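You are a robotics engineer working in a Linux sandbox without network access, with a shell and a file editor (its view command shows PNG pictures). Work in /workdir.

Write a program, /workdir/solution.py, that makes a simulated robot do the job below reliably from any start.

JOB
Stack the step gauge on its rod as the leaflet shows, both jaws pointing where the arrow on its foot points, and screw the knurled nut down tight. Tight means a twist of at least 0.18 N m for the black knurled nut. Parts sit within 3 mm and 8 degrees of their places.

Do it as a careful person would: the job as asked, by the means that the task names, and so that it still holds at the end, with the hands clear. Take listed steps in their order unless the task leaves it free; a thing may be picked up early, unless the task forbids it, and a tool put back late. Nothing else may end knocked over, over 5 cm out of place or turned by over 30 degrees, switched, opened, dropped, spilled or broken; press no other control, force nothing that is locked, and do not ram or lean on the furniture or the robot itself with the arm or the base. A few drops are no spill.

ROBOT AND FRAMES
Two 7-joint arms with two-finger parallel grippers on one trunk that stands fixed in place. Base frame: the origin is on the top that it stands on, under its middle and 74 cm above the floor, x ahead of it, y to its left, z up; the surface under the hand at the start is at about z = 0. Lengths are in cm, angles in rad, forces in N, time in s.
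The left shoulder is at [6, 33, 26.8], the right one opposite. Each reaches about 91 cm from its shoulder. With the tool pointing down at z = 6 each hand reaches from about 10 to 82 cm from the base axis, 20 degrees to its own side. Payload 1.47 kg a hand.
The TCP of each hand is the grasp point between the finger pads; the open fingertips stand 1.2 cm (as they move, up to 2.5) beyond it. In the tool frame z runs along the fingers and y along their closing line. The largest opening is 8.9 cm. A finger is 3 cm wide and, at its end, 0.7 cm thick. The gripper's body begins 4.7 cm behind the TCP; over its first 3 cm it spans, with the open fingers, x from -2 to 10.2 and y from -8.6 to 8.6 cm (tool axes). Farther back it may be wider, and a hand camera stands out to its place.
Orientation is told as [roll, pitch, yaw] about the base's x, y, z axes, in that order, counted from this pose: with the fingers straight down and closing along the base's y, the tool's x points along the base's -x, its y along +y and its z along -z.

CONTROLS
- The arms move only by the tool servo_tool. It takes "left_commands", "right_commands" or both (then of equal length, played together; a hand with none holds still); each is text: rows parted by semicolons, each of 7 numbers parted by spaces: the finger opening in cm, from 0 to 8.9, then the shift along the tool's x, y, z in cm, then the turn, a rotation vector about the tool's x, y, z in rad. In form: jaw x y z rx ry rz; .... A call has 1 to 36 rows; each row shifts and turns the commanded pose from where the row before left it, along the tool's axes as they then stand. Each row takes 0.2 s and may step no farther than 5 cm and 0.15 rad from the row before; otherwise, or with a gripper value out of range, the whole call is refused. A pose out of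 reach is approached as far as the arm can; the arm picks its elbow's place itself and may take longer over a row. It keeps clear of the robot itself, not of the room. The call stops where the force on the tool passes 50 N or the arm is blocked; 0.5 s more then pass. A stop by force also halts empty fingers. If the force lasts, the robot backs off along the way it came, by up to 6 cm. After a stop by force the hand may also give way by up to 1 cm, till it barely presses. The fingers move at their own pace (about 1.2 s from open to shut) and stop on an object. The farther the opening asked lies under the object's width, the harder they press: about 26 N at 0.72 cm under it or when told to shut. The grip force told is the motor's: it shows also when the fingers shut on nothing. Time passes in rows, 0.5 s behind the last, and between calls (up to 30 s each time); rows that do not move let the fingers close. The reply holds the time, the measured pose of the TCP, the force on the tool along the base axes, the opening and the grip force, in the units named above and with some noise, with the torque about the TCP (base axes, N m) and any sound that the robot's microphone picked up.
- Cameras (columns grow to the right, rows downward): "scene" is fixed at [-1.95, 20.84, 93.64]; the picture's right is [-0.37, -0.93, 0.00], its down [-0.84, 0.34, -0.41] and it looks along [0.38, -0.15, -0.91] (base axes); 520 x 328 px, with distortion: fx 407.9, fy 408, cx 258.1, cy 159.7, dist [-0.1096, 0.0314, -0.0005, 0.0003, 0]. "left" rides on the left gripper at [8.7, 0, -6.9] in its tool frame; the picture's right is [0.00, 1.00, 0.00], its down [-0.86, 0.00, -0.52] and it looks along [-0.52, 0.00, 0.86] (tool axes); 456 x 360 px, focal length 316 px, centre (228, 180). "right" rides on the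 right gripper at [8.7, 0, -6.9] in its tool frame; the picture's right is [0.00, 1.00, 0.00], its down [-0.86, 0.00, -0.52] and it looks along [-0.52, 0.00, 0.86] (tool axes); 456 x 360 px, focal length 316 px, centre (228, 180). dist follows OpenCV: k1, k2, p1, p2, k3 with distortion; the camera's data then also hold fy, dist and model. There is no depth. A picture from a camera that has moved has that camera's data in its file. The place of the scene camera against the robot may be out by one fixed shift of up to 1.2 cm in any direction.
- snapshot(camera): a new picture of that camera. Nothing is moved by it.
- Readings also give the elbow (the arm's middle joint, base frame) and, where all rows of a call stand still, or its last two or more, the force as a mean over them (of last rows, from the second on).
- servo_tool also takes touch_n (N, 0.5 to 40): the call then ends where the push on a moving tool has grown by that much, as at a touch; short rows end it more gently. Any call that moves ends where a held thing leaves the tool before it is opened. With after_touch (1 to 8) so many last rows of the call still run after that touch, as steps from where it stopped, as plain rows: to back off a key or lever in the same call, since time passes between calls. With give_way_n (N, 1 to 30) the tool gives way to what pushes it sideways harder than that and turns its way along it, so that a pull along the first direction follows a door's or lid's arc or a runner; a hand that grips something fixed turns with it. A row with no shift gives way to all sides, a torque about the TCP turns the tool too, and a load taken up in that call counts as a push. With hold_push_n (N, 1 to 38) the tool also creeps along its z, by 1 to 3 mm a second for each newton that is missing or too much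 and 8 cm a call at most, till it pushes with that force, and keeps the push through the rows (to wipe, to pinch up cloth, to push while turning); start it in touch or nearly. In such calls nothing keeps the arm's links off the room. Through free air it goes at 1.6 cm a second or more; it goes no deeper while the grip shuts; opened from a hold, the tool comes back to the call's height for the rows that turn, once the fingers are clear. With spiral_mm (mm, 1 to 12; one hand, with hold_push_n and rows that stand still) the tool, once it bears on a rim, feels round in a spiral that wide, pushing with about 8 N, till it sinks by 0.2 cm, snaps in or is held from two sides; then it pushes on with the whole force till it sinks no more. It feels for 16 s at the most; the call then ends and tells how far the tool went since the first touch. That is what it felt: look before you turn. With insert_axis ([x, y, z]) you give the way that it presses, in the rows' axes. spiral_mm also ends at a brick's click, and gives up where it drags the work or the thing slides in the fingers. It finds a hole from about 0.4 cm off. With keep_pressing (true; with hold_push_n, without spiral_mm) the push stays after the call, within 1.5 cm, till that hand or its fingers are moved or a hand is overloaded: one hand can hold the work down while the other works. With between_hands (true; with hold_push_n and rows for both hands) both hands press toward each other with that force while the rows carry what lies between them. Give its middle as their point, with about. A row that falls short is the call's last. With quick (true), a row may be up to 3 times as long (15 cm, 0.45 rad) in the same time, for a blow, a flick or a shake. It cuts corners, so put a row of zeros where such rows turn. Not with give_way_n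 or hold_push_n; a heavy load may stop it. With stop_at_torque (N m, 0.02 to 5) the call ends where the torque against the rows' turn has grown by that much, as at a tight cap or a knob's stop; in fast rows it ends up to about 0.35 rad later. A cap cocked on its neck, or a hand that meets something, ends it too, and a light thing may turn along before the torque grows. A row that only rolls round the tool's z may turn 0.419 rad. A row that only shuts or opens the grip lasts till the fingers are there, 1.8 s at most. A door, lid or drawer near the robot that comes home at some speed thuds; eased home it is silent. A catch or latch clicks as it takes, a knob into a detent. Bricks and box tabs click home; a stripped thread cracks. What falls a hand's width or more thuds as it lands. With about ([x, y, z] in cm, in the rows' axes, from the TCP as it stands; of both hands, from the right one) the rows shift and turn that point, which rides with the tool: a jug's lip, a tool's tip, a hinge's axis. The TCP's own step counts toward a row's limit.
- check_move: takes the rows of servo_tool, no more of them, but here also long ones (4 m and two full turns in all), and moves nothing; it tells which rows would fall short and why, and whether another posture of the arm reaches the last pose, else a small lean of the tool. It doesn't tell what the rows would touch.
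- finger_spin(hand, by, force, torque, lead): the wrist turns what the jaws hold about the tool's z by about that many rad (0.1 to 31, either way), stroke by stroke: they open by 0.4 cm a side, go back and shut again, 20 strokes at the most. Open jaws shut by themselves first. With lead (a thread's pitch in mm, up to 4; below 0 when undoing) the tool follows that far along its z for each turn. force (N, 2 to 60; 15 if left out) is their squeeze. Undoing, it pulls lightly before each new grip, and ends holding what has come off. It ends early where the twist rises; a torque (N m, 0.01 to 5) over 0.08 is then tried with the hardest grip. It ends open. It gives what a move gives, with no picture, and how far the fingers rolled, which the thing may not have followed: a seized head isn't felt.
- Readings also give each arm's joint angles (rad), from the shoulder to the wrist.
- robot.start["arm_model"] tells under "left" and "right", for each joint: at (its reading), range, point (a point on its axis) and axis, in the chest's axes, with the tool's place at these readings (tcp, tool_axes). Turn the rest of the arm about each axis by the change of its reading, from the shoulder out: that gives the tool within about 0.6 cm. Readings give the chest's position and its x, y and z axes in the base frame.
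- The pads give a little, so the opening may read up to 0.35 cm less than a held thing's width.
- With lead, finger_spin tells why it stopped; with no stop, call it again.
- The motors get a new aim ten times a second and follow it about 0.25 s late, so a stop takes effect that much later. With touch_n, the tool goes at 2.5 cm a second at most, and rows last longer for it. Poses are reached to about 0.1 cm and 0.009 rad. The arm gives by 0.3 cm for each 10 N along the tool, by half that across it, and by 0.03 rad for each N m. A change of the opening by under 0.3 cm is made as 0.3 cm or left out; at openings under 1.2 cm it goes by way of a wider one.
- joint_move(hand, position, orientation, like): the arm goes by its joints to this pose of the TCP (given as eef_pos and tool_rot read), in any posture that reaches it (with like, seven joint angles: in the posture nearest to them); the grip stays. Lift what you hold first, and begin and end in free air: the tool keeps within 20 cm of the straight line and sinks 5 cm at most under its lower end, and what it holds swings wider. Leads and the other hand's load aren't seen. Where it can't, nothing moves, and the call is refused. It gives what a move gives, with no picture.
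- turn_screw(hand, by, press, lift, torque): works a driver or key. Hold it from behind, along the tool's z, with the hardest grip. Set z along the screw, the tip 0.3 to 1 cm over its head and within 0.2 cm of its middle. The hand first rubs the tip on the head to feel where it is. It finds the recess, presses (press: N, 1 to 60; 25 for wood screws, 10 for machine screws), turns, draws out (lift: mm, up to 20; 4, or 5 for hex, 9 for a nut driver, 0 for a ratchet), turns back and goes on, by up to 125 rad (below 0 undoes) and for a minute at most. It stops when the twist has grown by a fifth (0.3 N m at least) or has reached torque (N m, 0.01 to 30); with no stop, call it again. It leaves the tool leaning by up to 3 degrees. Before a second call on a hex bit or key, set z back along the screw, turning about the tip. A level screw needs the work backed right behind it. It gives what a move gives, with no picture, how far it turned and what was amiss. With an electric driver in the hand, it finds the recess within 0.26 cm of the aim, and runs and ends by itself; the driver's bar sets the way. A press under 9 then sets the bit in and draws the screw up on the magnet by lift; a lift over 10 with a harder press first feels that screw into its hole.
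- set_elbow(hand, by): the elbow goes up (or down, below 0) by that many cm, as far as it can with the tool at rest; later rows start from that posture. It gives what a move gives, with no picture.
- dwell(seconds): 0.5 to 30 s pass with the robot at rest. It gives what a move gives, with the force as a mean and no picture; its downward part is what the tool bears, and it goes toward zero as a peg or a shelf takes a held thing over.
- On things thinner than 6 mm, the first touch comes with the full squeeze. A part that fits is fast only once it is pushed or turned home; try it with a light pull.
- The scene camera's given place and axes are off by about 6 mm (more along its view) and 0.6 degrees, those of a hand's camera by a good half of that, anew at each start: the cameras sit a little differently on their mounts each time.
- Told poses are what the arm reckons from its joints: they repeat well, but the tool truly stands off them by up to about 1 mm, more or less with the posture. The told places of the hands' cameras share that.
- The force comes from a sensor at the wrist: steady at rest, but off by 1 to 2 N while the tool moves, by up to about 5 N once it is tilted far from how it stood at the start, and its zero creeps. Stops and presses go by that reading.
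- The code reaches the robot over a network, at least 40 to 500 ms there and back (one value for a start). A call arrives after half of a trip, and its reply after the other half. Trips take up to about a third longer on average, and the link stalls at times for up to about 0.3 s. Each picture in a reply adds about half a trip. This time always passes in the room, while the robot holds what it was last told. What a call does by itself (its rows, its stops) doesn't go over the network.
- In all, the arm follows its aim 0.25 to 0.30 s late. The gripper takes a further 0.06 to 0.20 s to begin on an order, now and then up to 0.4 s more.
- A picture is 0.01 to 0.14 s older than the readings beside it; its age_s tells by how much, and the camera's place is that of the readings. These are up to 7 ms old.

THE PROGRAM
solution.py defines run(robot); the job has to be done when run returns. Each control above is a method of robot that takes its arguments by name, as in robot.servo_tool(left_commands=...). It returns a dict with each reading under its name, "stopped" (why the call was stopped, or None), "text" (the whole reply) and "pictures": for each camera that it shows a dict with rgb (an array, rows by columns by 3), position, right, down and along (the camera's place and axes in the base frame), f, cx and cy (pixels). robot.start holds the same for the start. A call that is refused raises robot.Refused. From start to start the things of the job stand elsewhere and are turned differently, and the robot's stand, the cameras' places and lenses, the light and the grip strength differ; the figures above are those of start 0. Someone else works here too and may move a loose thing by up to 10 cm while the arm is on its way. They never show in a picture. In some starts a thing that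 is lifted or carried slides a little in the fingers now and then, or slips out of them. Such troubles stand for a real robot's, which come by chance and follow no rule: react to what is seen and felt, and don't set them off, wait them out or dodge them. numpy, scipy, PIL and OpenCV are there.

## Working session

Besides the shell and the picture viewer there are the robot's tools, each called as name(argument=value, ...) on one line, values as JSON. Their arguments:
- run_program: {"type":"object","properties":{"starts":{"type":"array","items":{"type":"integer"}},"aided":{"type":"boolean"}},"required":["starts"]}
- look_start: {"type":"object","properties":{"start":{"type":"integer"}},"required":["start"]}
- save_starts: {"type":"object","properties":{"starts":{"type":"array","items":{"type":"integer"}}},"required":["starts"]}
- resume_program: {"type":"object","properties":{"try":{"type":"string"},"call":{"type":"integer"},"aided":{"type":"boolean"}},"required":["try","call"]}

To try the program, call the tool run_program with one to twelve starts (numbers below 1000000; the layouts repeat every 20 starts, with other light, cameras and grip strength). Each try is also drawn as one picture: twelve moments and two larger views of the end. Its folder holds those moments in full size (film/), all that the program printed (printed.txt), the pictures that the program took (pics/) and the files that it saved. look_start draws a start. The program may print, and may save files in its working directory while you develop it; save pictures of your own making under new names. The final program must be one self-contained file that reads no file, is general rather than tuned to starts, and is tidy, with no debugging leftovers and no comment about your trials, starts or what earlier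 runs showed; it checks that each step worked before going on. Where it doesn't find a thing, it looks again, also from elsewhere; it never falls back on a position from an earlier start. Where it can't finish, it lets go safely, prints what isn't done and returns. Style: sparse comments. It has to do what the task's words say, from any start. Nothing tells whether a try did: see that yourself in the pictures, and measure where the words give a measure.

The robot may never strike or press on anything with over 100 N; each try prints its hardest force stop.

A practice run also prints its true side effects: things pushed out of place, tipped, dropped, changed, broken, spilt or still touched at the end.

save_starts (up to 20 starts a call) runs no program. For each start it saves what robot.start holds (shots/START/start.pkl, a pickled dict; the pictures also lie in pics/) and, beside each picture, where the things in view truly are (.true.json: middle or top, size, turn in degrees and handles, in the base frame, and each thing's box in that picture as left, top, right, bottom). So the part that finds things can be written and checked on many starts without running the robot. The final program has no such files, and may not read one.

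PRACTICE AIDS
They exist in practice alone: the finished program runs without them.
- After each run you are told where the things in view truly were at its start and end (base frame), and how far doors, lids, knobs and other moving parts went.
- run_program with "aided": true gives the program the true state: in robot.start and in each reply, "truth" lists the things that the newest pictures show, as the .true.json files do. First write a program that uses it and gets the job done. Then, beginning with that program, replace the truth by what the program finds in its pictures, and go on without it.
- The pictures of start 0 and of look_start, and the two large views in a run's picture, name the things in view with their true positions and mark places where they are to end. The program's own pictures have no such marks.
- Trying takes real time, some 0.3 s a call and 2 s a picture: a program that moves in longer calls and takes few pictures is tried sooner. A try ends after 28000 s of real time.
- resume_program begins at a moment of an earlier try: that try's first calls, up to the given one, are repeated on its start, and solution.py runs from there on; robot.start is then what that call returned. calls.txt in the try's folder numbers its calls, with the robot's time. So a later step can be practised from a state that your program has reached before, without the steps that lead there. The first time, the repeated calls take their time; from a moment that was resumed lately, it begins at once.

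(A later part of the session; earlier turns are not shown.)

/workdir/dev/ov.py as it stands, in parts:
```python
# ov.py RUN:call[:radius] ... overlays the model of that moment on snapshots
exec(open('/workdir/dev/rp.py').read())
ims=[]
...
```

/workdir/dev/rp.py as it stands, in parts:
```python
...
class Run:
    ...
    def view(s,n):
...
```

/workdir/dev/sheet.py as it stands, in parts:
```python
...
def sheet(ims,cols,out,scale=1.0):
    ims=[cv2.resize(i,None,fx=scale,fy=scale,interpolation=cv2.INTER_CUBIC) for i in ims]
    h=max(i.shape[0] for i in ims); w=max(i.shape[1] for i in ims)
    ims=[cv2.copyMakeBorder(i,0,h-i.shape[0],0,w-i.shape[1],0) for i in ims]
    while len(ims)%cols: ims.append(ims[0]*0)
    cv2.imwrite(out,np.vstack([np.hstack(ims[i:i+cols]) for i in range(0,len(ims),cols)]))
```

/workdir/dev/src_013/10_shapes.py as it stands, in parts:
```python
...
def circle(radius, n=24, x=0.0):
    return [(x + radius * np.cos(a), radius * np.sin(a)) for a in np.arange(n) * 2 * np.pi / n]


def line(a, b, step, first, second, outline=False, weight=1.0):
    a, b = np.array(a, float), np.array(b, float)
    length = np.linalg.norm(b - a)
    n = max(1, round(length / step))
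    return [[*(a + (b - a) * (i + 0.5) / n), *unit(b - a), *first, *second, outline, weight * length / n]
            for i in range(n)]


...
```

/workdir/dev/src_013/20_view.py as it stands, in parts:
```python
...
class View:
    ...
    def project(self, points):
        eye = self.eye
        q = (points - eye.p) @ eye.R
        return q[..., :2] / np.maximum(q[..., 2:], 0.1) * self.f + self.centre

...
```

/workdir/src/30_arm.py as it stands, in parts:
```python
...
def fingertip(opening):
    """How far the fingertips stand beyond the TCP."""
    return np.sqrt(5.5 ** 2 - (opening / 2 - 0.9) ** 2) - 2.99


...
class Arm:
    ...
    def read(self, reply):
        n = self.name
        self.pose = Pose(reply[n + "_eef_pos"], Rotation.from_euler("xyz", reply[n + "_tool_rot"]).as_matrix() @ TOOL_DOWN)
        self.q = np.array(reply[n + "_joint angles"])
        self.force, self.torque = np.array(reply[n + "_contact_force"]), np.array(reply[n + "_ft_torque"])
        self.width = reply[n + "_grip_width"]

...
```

View /workdir/v/a.png

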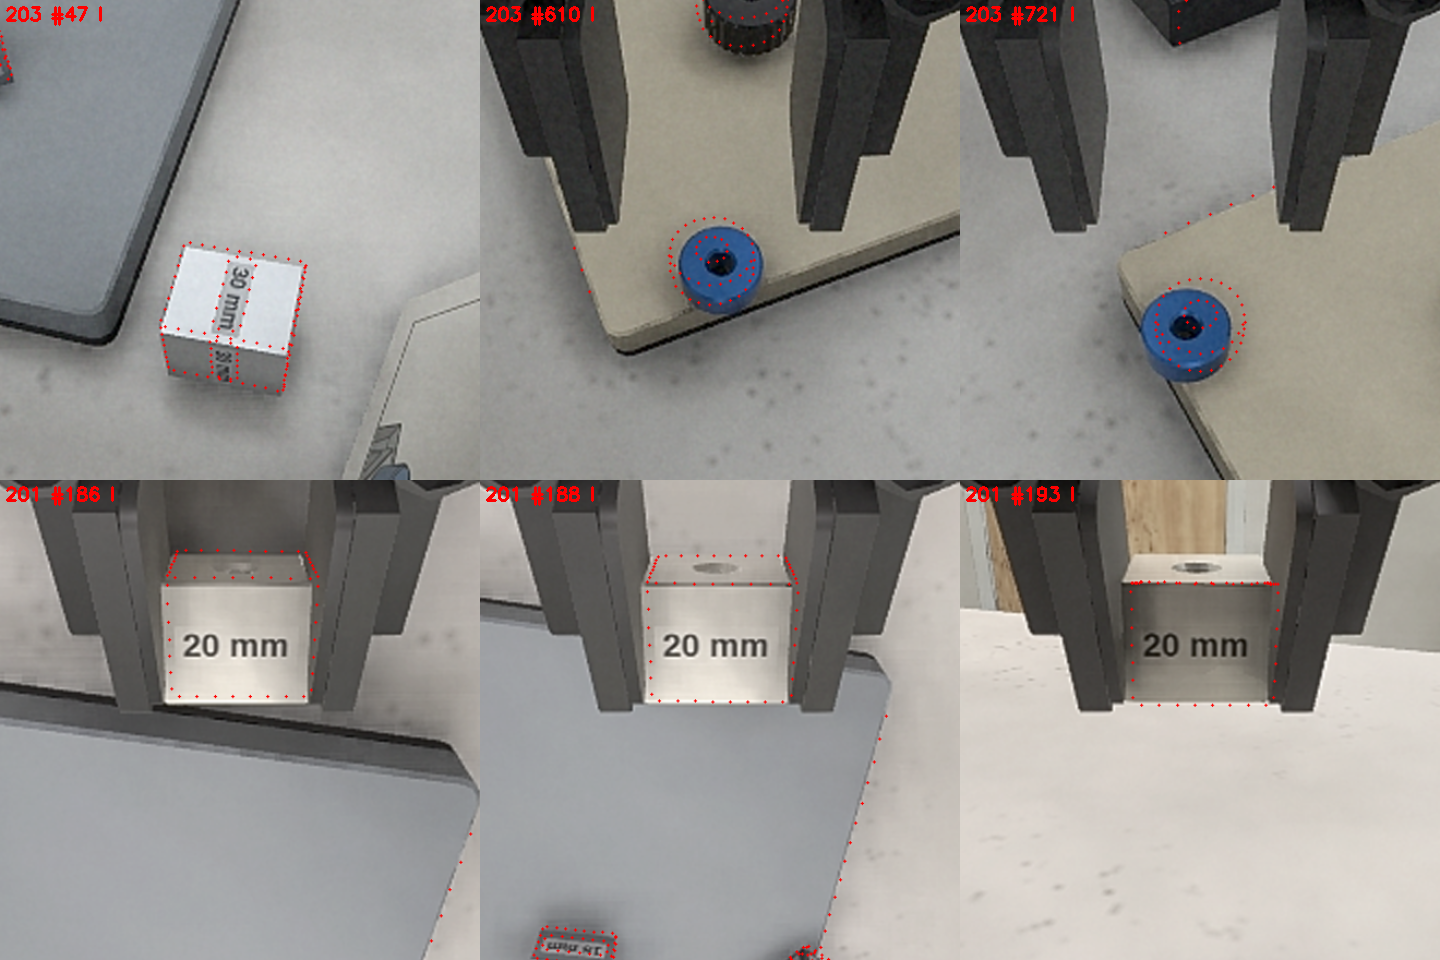

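```bash
cd /workdir; export OMP_NUM_THREADS=1 OPENBLAS_NUM_THREADS=1; cat > /tmp/a.py <<'E'
exec(open('/workdir/dev/rp.py').read())
ims=[]
for name,k in (('014_start203',3),('014_start201',9)):
    r=Run(name); v=r.view(sorted(r.meta)[k]); print(v.arm.width,v.f,v.centre)
    im=np.uint8(255*(v.raw/255)**.5)[200:,:150,::-1]; im=cv2.resize(im,None,fx=5,fy=5,interpolation=cv2.INTER_CUBIC)
    for x in range(0,150,20): cv2.putText(im,str(x),(x*5,12),0,.4,(0,0,255),1); cv2.line(im,(x*5+2,14),(x*5+2,22),(0,0,255))
    for y in range(220,360,20): cv2.putText(im,str(y),(700,(y-200)*5+6),0,.4,(0,0,255),1); cv2.line(im,(735,(y-200)*5+2),(750,(y-200)*5+2),(0,0,255))
    v.arm.lens=np.zeros(6); tip=fingertip(8.88)
    for p in ((1.5,-4.44,tip),(-1.5,-4.44,tip),(1.5,-5.14,tip),(1.5,-4.44,tip-3.7),(-1.5,-4.44,tip-3.7)):
        u=v.project(v.tool(p)); cv2.circle(im,(int(u[0]*5+2),int((u[1]-200)*5+2)),3,(0,255,0),-1)
    ims.append(im)
sheet(ims,2,'/workdir/v/a.png',1)
E
python3 /tmp/a.py
```

```text
8.88 316.0 [227.5 179.5]
8.88 316.0 [227.5 179.5]
```

View /workdir/v/a.png

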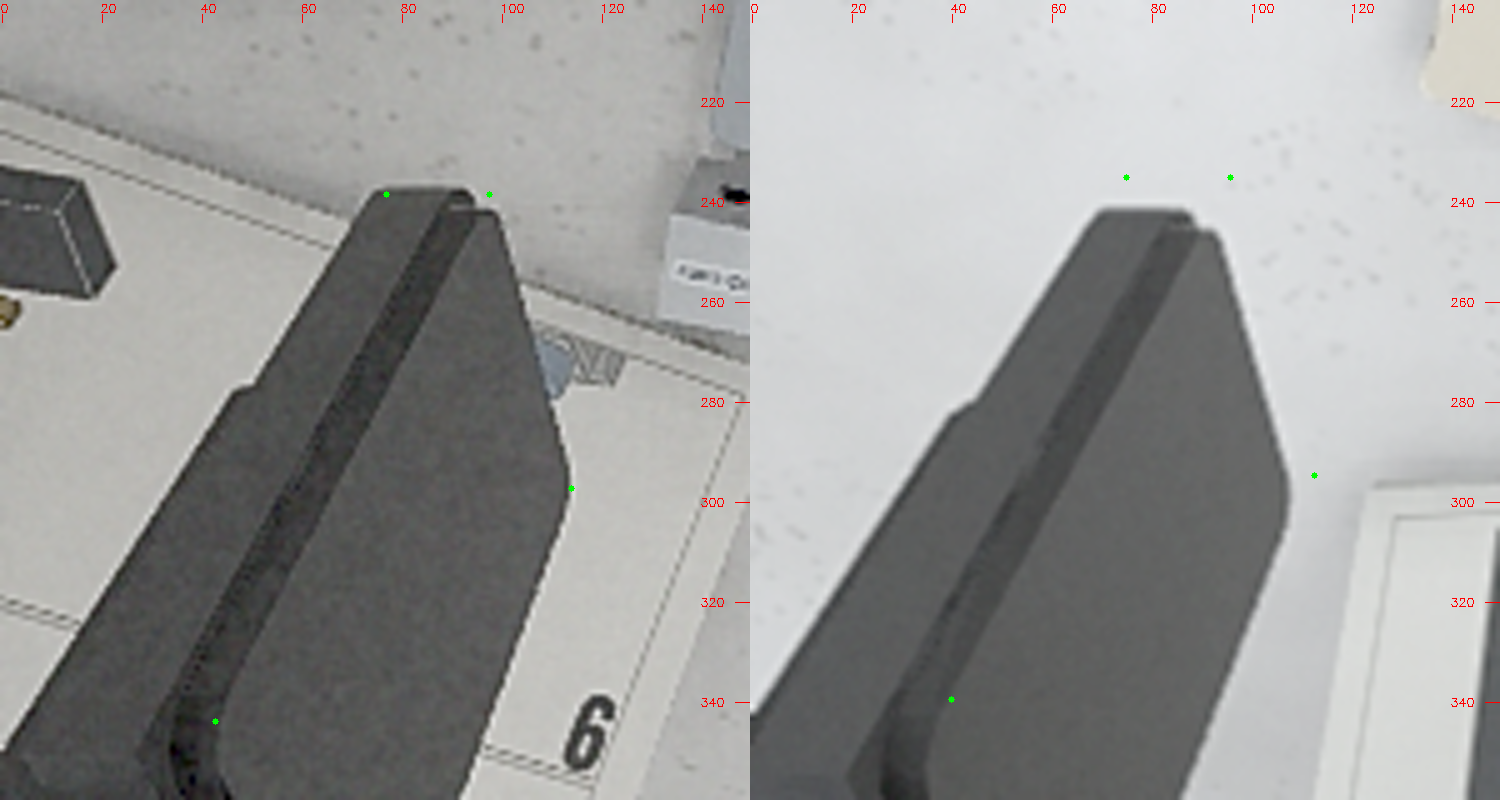

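```bash
cd /workdir && wc -l src/*.py dev/*.py && cat src/00_head.py src/10_shapes.py
```

```text
   125 src/00_head.py
   146 src/10_shapes.py
   188 src/20_view.py
   246 src/22_find.py
   145 src/30_arm.py
   164 src/35_rig.py
   227 src/40_plan.py
   501 src/50_job.py
    34 dev/base.py
     6 dev/build.py
    27 dev/collect.py
    26 dev/data.py
    17 dev/exp1.py
    10 dev/exp2.py
     9 dev/held.py
    21 dev/kin0.py
     5 dev/load.py
    54 dev/meas.py
    12 dev/ov.py
     9 dev/pics.py
    41 dev/rp.py
     7 dev/sheet.py
    26 dev/sm.py
    52 dev/spy.py
    18 dev/t_bevel.py
    13 dev/t_close.py
    18 dev/t_fix.py
    18 dev/t_flip.py
    19 dev/t_lens.py
     6 dev/t_one.py
    14 dev/t_parts.py
    21 dev/t_plan.py
    35 dev/t_shape.py
    11 dev/t_truth.py
  2271 total
"""Stacks the step gauge on its rod and screws the knurled nut down. Units: cm, rad, N."""
import contextlib
import itertools

import cv2
import numpy as np
from scipy import ndimage, sparse
from scipy.linalg import block_diag
from scipy.optimize import linear_sum_assignment
from scipy.spatial.transform import Rotation

HANDS = ("left", "right")
X, Y, Z = np.eye(3)
TOOL_DOWN = np.diag([-1.0, 1.0, -1.0])
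CAMERA_AT = np.array([8.7, 0.0, -6.9])
CAMERA_AXES = np.array([[0.0, 1.0, 0.0], [-0.856, 0.0, -0.517], [-0.517, 0.0, 0.856]]).T
rad = np.radians


class Trouble(Exception):
    """A step did not work."""


class Unreachable(Trouble):
    """The arm cannot go there."""


class Missing(Trouble):
    """A thing is not where it was last seen."""


class Slipped(Missing):
    """The fingers have lost their part."""


class Lost(Trouble):
    """A part is not found anywhere."""


def turn(vector):
    return Rotation.from_rotvec(vector).as_matrix()


def turn_of(R):
    return Rotation.from_matrix(R).as_rotvec()


def unit(v):
    return v / np.maximum(np.linalg.norm(v, axis=-1, keepdims=True), 1e-9)


def heading(v):
    return np.arctan2(v[1], v[0])


class Pose:
    def __init__(self, p=(0, 0, 0), R=np.eye(3)):
        self.p, self.R = np.array(p, float), np.array(R, float)

    def __matmul__(self, other):
        return Pose(self(other.p), self.R @ other.R)

    def __call__(self, points):
        return np.asarray(points) @ self.R.T + self.p

    def inverse(self):
        return Pose(-self.R.T @ self.p, self.R.T)

    def shifted(self, by):
        return Pose(self.p + by, self.R)


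class Boxes:
    """Oriented boxes: middles, axes and half sizes."""

    def __init__(self, c=(), R=(), half=()):
        self.c = np.array(c, float).reshape(-1, 3)
        self.R = np.array(R, float).reshape(-1, 3, 3)
        self.half = np.array(half, float).reshape(-1, 3)

    @classmethod
    def spanning(cls, *spans):
        s = np.sort(np.array(spans, float).reshape(-1, 3, 2), axis=2)
        return cls(s.mean(2), [np.eye(3)] * len(s), (s[..., 1] - s[..., 0]) / 2)

    def __add__(self, other):
        return Boxes(np.r_[self.c, other.c], np.r_[self.R, other.R], np.r_[self.half, other.half])

    def at(self, pose):
        return Boxes(pose(self.c), pose.R @ self.R, self.half)

    def grown(self, by):
        return Boxes(self.c, self.R, np.maximum(self.half + by, 0.01))

    def hide(self, eye, points):
        """Which points lie behind or inside a box as seen from eye."""
        start = np.einsum("bij,bi->bj", self.R, eye - self.c)
        ray = (points.reshape(-1, 3) - eye) @ self.R
        ray[np.abs(ray) < 1e-9] = 1e-9
        middle, span = -start[:, None] / ray, self.half[:, None] / np.abs(ray)
        near, far = (middle - span).max(2), (middle + span).min(2)
        return ((near < far) & (near < 1) & (far > 0)).any(0).reshape(points.shape[:-1])

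    def depth(self, points):
        """Distance of each point from the nearest box, below zero inside."""
        d = np.abs((points.reshape(1, -1, 3) - self.c[:, None]) @ self.R) - self.half[:, None]
        d = np.linalg.norm(np.maximum(d, 0), axis=2) + np.minimum(d.max(2), 0)
        return d.min(0, initial=99.0).reshape(points.shape[:-1])

    def gaps(self, others, within=3.0):
        """For each box a lower bound of its distance from the others (separating axes)."""
        out = np.full(len(self.c), float(within))
        mine, theirs = ((np.abs(b.R) @ b.half[..., None])[..., 0] for b in (self, others))
        near = np.ones((len(self.c), len(others.c)), bool)
        for k in range(3):
            near &= np.abs(self.c[:, k, None] - others.c[:, k]) < mine[:, k, None] + theirs[:, k] + within
        i, j = np.nonzero(near)
        a, b = self.R[i].transpose(0, 2, 1), others.R[j].transpose(0, 2, 1)
        crossed = np.cross(a[:, :, None], b[:, None]).reshape(-1, 9, 3)
        axes = unit(np.concatenate([a, b, crossed], 1))
        apart = np.abs(axes @ (self.c[i] - others.c[j])[..., None]) - np.abs(axes @ self.R[i]) @ self.half[i, :, None]
        apart = (apart - np.abs(axes @ others.R[j]) @ others.half[j, :, None])[..., 0]
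        apart[:, 6:][np.linalg.norm(crossed, axis=2) < 1e-3] = -99
        np.minimum.at(out, i, apart.max(1, initial=-99))
        return out


# Shapes. An edge row holds: point, tangent, the normals of both faces, outline-only flag, length it stands for.

def rectangle(x0, x1, y0, y1):
    return [(x0, y0), (x1, y0), (x1, y1), (x0, y1)]


def circle(radius, n=24, x=0.0):
    return [(x + radius * np.cos(a), radius * np.sin(a)) for a in np.arange(n) * 2 * np.pi / n]


def line(a, b, step, first, second, outline=False, weight=1.0):
    a, b = np.array(a, float), np.array(b, float)
    length = np.linalg.norm(b - a)
    n = max(1, round(length / step))
    return [[*(a + (b - a) * (i + 0.5) / n), *unit(b - a), *first, *second, outline, weight * length / n]
            for i in range(n)]


def prism(corners, z0, z1, step, smooth=False, bottom=True, bevel=0.0):
    corners, rows = np.array(corners, float), []
    ahead = np.roll(corners, -1, 0)
    normals = np.cross(np.c_[unit(ahead - corners), np.zeros(len(corners))], Z)
    for i, (a, b) in enumerate(zip(corners, ahead)):
        rows += line([*a, z1], [*b, z1], step, Z, normals[i])
        rows += line([*a, z0], [*b, z0], step, -Z, normals[i]) if bottom else []
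        rows += line([*a, z0], [*a, z1], step, normals[i - 1], normals[i], smooth)
    rows = np.array(rows)
    rows[:, :3] -= bevel * (rows[:, 6:9] + rows[:, 9:12]) * (1 - rows[:, 12:13])
    return rows.tolist()


class Kind:
    def __init__(self, name, edges, solid, hiding=None):
        self.name, self.edges, self.solid = name, np.array(edges, float), solid
        self.hiding = solid if hiding is None else hiding


def label_edges(weight):
    marks = [(1.2, y, z) for y, z in rectangle(-1.0, 1.0, -0.32, 0.32)]
    return [row for R in (turn(Z * i * np.pi / 2) for i in range(4)) for a, b in zip(marks, np.roll(marks, 1, 0))
            for row in line(R @ a, R @ b, 0.35, R @ X, R @ X, weight=weight)]


def drum(radius, z0, z1):
    return Boxes([(0, 0, (z0 + z1) / 2)] * 6, [turn(Z * i * np.pi / 6) for i in range(6)],
                 [(0.98 * radius, 0.26 * radius, (z1 - z0) / 2)] * 6)


class Part(Kind):
    """A plate with an outline in x and y and a bore along z through the origin; the nut has a hub underneath.

    light and red are the ranges of its colour against the table; tilted by less than topple, it falls back upright."""

    def __init__(self, name, form, outline, height, light, red=(-4, 4), label=0.0, hub=0.0, bevel=0.016):
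        self.form, self.outline, self.height, self.hub = form, np.array(outline, float), height, hub
        self.tones = np.array([light, red])
        self.topple = rad(22) if hub else np.arctan2(2.3, height) - rad(24)
        low, high = self.outline.min(0), self.outline.max(0)
        self.middle, top, bottom = np.array([*(low + high) / 2, 0]), height / 2, hub - height / 2
        self.corners = np.array([[*c, z] for c in outline for z in (bottom, top)])
        edges = prism(outline, bottom, top, 0.3, form == "round", bevel=bevel) + (label_edges(label) if label else [])
        bore = circle(0.41, 12)
        for up, (a, b) in itertools.product((1, -1), zip(bore, np.roll(bore, 1, 0))):
            edges += line([*a, up * top], [*b, up * top], 1, up * Z, up * Z, weight=1.5)
        solid = {"block": Boxes.spanning([-1.2, 1.2, -1.2, 1.2, -top, top]), "round": drum(high[0], bottom, top),
                 "jaw": Boxes.spanning([-3.2, 1.2, -1.2, 1.2, -top, top], [-4.2, -3.2, -1.1, 1.1, -top, top],
                                       [-5.2, -4.2, -0.75, 0.75, -top, top])}[form]
        if hub:
            rows = np.array(prism(circle(0.95), -top, bottom, 0.3, True))
            rows = rows[rows[:, 8] < 0.5]
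            rim = rows[:, 12] == 0
            rows[rim, 9:12] = unit(rows[rim, 9:12] - Z)
            edges, solid = edges + rows.tolist(), solid + drum(0.95, -top, bottom)
            self.corners = np.r_[self.corners, [[*c, -top] for c in circle(0.95)]]
        super().__init__(name, edges, solid)
        spins = {"block": 4, "jaw": 1, "round": 24}[form]
        self.symmetries = np.array([turn(Z * 2 * np.pi * i / spins) @ turn(X * flip)
                                    for flip in ((0,) if hub else (0, np.pi)) for i in range(spins)])


SQUARE = rectangle(-1.2, 1.2, -1.2, 1.2)
BLADE = [(1.2, -1.2), (1.2, 1.2), (-3.2, 1.2), (-5.2, 0.4), (-5.2, -0.4), (-3.2, -1.2)]
TALL = Part("30 mm steel block", "block", SQUARE, 3.0, (-60, 50), label=0.5)
WHITE = Part("20 mm ceramic block", "block", SQUARE, 2.0, (-40, 50))
SHORT = Part("15 mm steel block", "block", SQUARE, 1.5, (-60, 50), label=0.5)
CARBIDE = Part("10 mm carbide block", "block", SQUARE, 1.0, (-95, -32), label=0.7)
JAW = Part("jaw", "jaw", BLADE, 1.0, (-95, 60), (6, 30))
COLLAR = Part("collar", "round", circle(1.09), 1.0, (-105, 10), (-35, -8), bevel=0.034)
NUT = Part("nut", "round", circle(1.39), 1.6, (-170, -78), hub=0.42, bevel=0.02)
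STACK = (TALL, JAW, WHITE, CARBIDE, JAW, SHORT, COLLAR, NUT)

# The foot's origin lies under the rod, its fence stands toward +y and its arrow points along -x.
PLATE_TOP, STACK_BASE, FENCE_TOP, ROD_TOP, BOARD_TOP = 2.0, 2.2, 11.2, 14.6, 1.8
FOOT = Kind("foot",
            prism(rectangle(-6, 6, -4.24, 4.24), 0, PLATE_TOP - 0.06, 0.6, bottom=False)
            + prism(rectangle(-1.5, 1.5, 1.42, 2.32), PLATE_TOP, FENCE_TOP - 0.02, 0.4, bottom=False)
            + [row for row in prism(circle(0.29), PLATE_TOP + 3, ROD_TOP - 0.1, 0.5, True, False) if row[12]],
            Boxes.spanning([-6, 6, -4.25, 4.25, 0, PLATE_TOP], [-1.5, 1.5, 1.4, 2.33, 0, FENCE_TOP],
                           [-0.3, 0.3, -0.3, 0.3, 0, ROD_TOP]),
            Boxes.spanning([-6, 6, -4.25, 4.25, 0, PLATE_TOP - 0.05], [-1.5, 1.5, 1.42, 2.32, 0, FENCE_TOP],
                           [-0.22, 0.22, -0.22, 0.22, 0, ROD_TOP]))
BOARD = Kind("board",
             [row for R in (turn(Z * i * np.pi / 2) for i in range(4))
              for row in line(R @ [7.97, -7, BOARD_TOP - 0.06], R @ [7.97, 7, BOARD_TOP - 0.06], 0.7, Z, R @ X, True)],
             Boxes.spanning([-8, 8, -7.6, 7.6, 0, BOARD_TOP], [-7.6, 7.6, -8, 8, 0, BOARD_TOP]))


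def leaflet_kind():
    face = Pose((0, 0, 0.2), turn(X * rad(62)))
    strokes = [(-20.3, v, 20.3, v) for v in (0.8, 9.4, 18.0)] + [(-21, 0, 21, 0), (-21, 0, -21, 20), (21, 0, 21, 20)]
    strokes += [(-10.15, 0.8, -10.15, 20), (0, 9.4, 0, 20), (10.15, 9.4, 10.15, 20), (5.1, 0.8, 5.1, 9.4)]
    strokes += 2 * [(8, 1.15, 17.7, 1.15), (8, 7.7, 17.7, 7.7), (8, 1.15, 8, 7.7), (17.7, 1.15, 17.7, 7.7)]
    edges = [row for u0, v0, u1, v1 in strokes
             for row in line(face([u0, v0, 0]), face([u1, v1, 0]), 2.5, face.R @ Z, face.R @ Z)]
    sheet = Boxes.spanning([-21, 21, 0, 30, -0.6, 0]).at(face)
    return Kind("leaflet", edges, sheet.grown(0.5) + Boxes.spanning([-21, 21, 1, 20, 0, 1], [-21, 21, 10, 20, 0, 20]), sheet)


LEAFLET = leaflet_kind()
BENCH = Kind("bench behind the leaflet", [], Boxes.spanning([10, 60, -90, 90, 0, 90]))
FLAT, FREE = np.eye(6)[:, [0, 1, 5]], np.eye(6)


class Thing:
    """A kind at a pose; ways holds the motions (shift, turn) that a fit may give it."""

    def __init__(self, kind, pose, ways=FLAT):
        self.kind, self.pose, self.ways, self.score, self.share = kind, pose, ways, 0.0, 0.0

    @property
    def middle(self):
        return self.pose(self.kind.middle)

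    @property
    def tilt(self):
        return np.arccos(np.clip((self.kind.symmetries[:, :, 2] @ self.pose.R[2]).max(), -1, 1))


def solids(things):
    return sum((t.kind.solid.at(t.pose) for t in things), Boxes())


def hiders(things):
    return sum((t.kind.hiding.at(t.pose) for t in things), Boxes()).grown(-0.03)
```

```bash
cd /workdir && cat src/20_view.py
```

```text
# Pictures

CHANNELS = np.array([[35.0, 35, 35], [20, 0, -20], [-10, 20, -10]])
BINS = 8
NORMALS = np.arange(BINS) * np.pi / BINS
CHANCE = 0.33


def sample(image, uv):
    flat = np.asarray(uv, np.float32).reshape(-1, 2)
    rows = np.resize(flat, (len(flat) // 1024 + 1, 1024, 2)) if len(flat) else np.zeros((1, 1, 2), np.float32)
    out = cv2.remap(image, rows, None, cv2.INTER_LINEAR, borderMode=cv2.BORDER_REPLICATE)
    return out.reshape(-1, *image.shape[2:])[:len(flat)].reshape(uv.shape[:-1] + image.shape[2:])


class View:
    """A picture of a hand camera, with a map of its edges by direction."""

    def __init__(self, picture, arm):
        self.arm, self.tool = arm, arm.pose
        self.mount = Pose(picture["position"], np.array([picture[k] for k in ("right", "down", "along")]).T)
        self.f, self.centre = picture["f"], np.array([picture["cx"], picture["cy"]]) - 0.5
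        self.fingers = finger_boxes(arm.span + 0.3 if arm.held else arm.width).at(arm.pose)
        self.held = arm.held.solid.at(arm.pose @ arm.grasp) if arm.held else Boxes()
        rgb = cv2.GaussianBlur(picture["rgb"].astype(np.float32), (0, 0), 0.7) + 40
        self.size = np.array(rgb.shape[1::-1])
        self.image, self.tone = cv2.transform(rgb, CHANNELS), cv2.transform(np.log(rgb), CHANNELS)
        self.gain = 1 / cv2.GaussianBlur(rgb.mean(2), (0, 0), 5)
        self.table = np.median(self.tone[rgb[..., 1] >= np.median(rgb[..., 1])][::7], 0)
        self.edges = self.edge_maps()

    def edge_maps(self):
        dx, dy = (cv2.Sobel(self.image, -1, *d, scale=1 / 8) for d in ((1, 0), (0, 1)))
        x, y = np.meshgrid(np.arange(-4, 5), np.arange(-4, 5))
        slopes, ridges = [], []
        for c, s in zip(np.cos(NORMALS), np.sin(NORMALS)):
            across, along = x * c + y * s, y * c - x * s
            stroke = np.exp(-(across / 0.6) ** 2 - (along / 2.6) ** 2)
            slope = cv2.filter2D(dx * float(c) + dy * float(s), -1, stroke / stroke.sum())
            slope = np.sqrt(cv2.transform(slope * slope, np.ones((1, 3))))
            beside = np.exp(-((np.abs(across) - 2.2) / 0.6) ** 2 - (along / 0.8) ** 2)
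            crest = cv2.dilate(slope, ((np.abs(along) < 0.6) & (np.abs(across) < 1.6)).astype(np.uint8))
            ridges.append(self.gain * np.maximum(slope - cv2.filter2D(slope, -1, beside / beside.sum()), 0))
            slopes.append((slope, crest))
        (slope, crest), ridge = np.swapaxes(slopes, 0, 1), np.array(ridges)
        floor = 0.5 + 1.5 * float(np.median((slope * self.gain)[:, ::4, ::4]))
        own = (slope / (slope.max(0) + 1e-6) * (slope / (crest + 1e-6)) ** 2) ** 2
        return ridge ** 2 / (ridge ** 2 + floor ** 2) * own

    @property
    def eye(self):
        return self.mount @ Pose(self.arm.lens[:3], turn(self.arm.lens[3:]))

    def project(self, points):
        eye = self.eye
        q = (points - eye.p) @ eye.R
        return q[..., :2] / np.maximum(q[..., 2:], 0.1) * self.f + self.centre

    def scale(self, point):
        return self.f / max(1.0, (point - self.eye.p) @ self.eye.R[:, 2])

    def shows(self, points, cover=Boxes()):
        uv = self.project(points)
        inside = ((uv > 3) & (uv < self.size - 4)).all(-1)
        return inside & ~(self.fingers.grown(0.08) + self.held + cover).hide(self.eye.p, points)

    def trace(self, edges, R, p):
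        """Edge points for one or many rotations: places, pixels, pixel normals and visible length in cm."""
        back = np.swapaxes(R, -1, -2)
        points = edges[:, :3] @ back + p
        sight = unit(self.eye.p - points)
        first, second = [((edges[:, k:k + 3] @ back) * sight).sum(-1) for k in (6, 9)]
        facing = np.where(edges[:, 12] > 0, (first > 0) != (second > 0), (first > 0) | (second > 0))
        facing &= (edges[:, 6:9] != edges[:, 9:12]).any(1) | (first > 0.2)
        tangent = edges[:, 3:6] @ back
        uv = self.project(points)
        along = unit(self.project(points + 0.01 * tangent) - uv)
        length = edges[:, 13] * np.linalg.norm(np.cross(tangent, sight), axis=-1) * facing
        return points, uv, along[..., ::-1] * [-1, 1], length

    def visible(self, thing, cover):
        points, uv, normal, length = self.trace(thing.kind.edges, thing.pose.R, thing.pose.p)
        if not isinstance(thing.kind, Part):
            cover = cover + hiders([thing]).grown(-0.04)
        keep = length > 0.01
        keep[keep] = self.shows(points[keep], cover)
        return points[keep], uv[keep], normal[keep], length[keep]

    def strength(self, uv, normal, maps=None):
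        maps = self.edges if maps is None else maps
        u, v = np.moveaxis(np.clip(np.round(uv), 0, self.size - 1).astype(int), -1, 0)
        return maps[bin_of(normal), v, u]

    def widened(self, pixels):
        size = 2 * max(1, round(pixels)) + 1
        return np.array([cv2.blur(cv2.dilate(m, np.ones((size, size))), (size, size)) for m in self.edges])

    def patch(self, spot, axes, cell, half):
        """The edge maps beyond chance around spot, widened, on a grid across the line of sight."""
        steps = np.arange(-2 * half, 2 * half + 1) * cell / 2
        uv = self.project(spot + steps[:, None] * axes[0] + steps[:, None, None] * axes[1])
        fine = np.array([sample(m, uv) for m in self.edges])
        fine = np.maximum(fine, 0.8 * np.maximum(np.roll(fine, 1, 0), np.roll(fine, -1, 0)))
        wide = np.array([cv2.GaussianBlur(cv2.dilate(m, np.ones((3, 3))), (0, 0), 0.8) for m in fine])
        return ((wide - CHANCE) * ((uv > 0) & (uv < self.size)).all(-1))[:, ::2, ::2].astype(np.float32)

    def silhouette(self, boxes):
        mask = np.zeros(self.size[::-1], np.uint8)
        signs = np.array(list(itertools.product((-1, 1), repeat=3)))
        for c, R, half in zip(boxes.c, boxes.R, boxes.half):
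            corners = c + signs * half @ R.T
            ahead = (corners - self.eye.p) @ self.eye.R[:, 2] > 0.5
            if ahead.sum() > 2:
                cv2.fillConvexPoly(mask, cv2.convexHull(np.round(self.project(corners[ahead])).astype(np.int32)), 1)
        return mask > 0

    def offsets(self, uv, normal, reach):
        """How far along each normal the picture's edge lies, and how clear it is."""
        steps = np.arange(-reach - 0.5, reach + 0.6, 0.25)
        along = normal[:, None, ::-1] * [-1, 1]
        profile = sum(sample(self.image, uv[:, None] + steps[:, None] * normal[:, None] + k * along) for k in (-1.2, 0, 1.2))
        slope, steps = np.linalg.norm(profile[:, 4:] - profile[:, :-4], axis=2) / 3, steps[2:-2]
        slope = ndimage.gaussian_filter1d(slope, 1.2, axis=1, mode="nearest") * sample(self.gain, uv)[:, None]
        peak = np.zeros(slope.shape, bool)
        peak[:, 1:-1] = (slope[:, 1:-1] >= slope[:, 2:]) & (slope[:, 1:-1] >= slope[:, :-2])
        merit = peak * slope / (slope + 8) * np.exp(-(steps / reach) ** 2)
        best, rows = np.clip(merit.argmax(1), 1, len(steps) - 2), np.arange(len(uv))
        a, b, c = (slope[rows, best + k] for k in (-1, 0, 1))
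        fine = np.clip((a - c) / np.minimum(a - 2 * b + c, -1e-6), -1, 1) / 8
        return steps[best] + fine, peak.any(1) * b ** 2 / (b ** 2 + 16)


def bin_of(normal):
    return np.round(np.arctan2(normal[..., 1], normal[..., 0]) * BINS / np.pi).astype(int) % BINS


def fit(things, views, reaches, cover=Boxes(), lenses=()):
    """Draws the things' edges onto the pictures' edges; also corrects the cameras of the arms in lenses."""
    ends = np.cumsum([0] + [t.ways.shape[1] for t in things] + [6] * len(lenses))
    prior = block_diag(*[np.diag(np.abs(t.ways).T @ [2, 2, 2, 5, 5, 5]) for t in things], *[a.lens_weight for a in lenses])
    moved, normal_matrix = np.zeros(ends[-1]), prior
    for reach in reaches:
        rows, gaps, weights = [], [], []
        for (i, thing), view in itertools.product(enumerate(things), views):
            points, uv, normal, length = view.visible(thing, cover + hiders(things[:i] + things[i + 1:]))
            if len(uv) < 3:
                continue
            gap, clear = view.offsets(uv, normal, reach)
            eye = view.eye
            q = (points - eye.p) @ eye.R
            a = np.c_[normal, -(normal * q[:, :2]).sum(1) / q[:, 2]] * view.f / q[:, 2:]
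            b = a @ eye.R.T
            J = np.zeros((len(uv), ends[-1]))
            J[:, ends[i]:ends[i + 1]] = np.c_[b, np.cross(points - thing.pose.p, b)] @ thing.ways
            if view.arm in lenses:
                k = len(things) + lenses.index(view.arm)
                J[:, ends[k]:ends[k + 1]] = np.c_[-a, np.cross(a, q)]
            rows.append(J)
            gaps.append(gap)
            weights.append(clear * np.minimum(length, 0.4))
        if not rows:
            return
        J, gap, weight = np.concatenate(rows), np.concatenate(gaps), np.concatenate(weights)
        step = np.zeros(ends[-1])
        for width in (0.7, 0.4, 0.25):
            w = weight / (1 + ((gap - J @ step) / (width * reach)) ** 2)
            normal_matrix = J.T * w @ J + prior
            step = np.linalg.solve(normal_matrix, J.T @ (w * gap) - prior @ moved)
        for thing, a, b in zip(things, ends, ends[1:]):
            motion = thing.ways @ step[a:b]
            thing.pose = Pose(thing.pose.p + motion[:3], turn(motion[3:]) @ thing.pose.R)
        for arm, a in zip(lenses, ends[len(things):]):
            arm.lens = arm.lens + step[a:a + 6]
            moved[a:a + 6] += step[a:a + 6]
    for arm, a in zip(lenses, ends[len(things):]):
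        arm.lens_weight = np.linalg.inv(np.linalg.inv(normal_matrix)[a:a + 6, a:a + 6])


def evidence(thing, views, cover=Boxes()):
    """Edge length per picture that is found beyond chance, and the share of the visible edges that is found."""
    found = total = 0.0
    for view in views:
        _, uv, normal, length = view.visible(thing, cover)
        strength = np.max([view.strength(uv + k * normal, normal) * (1 - 0.15 * abs(k)) for k in (-1.4, -0.7, 0, 0.7, 1.4)], 0)
        found, total = found + strength @ length, total + length.sum()
    return (found - CHANCE * total) / len(views), found / max(total, 1.0)
```

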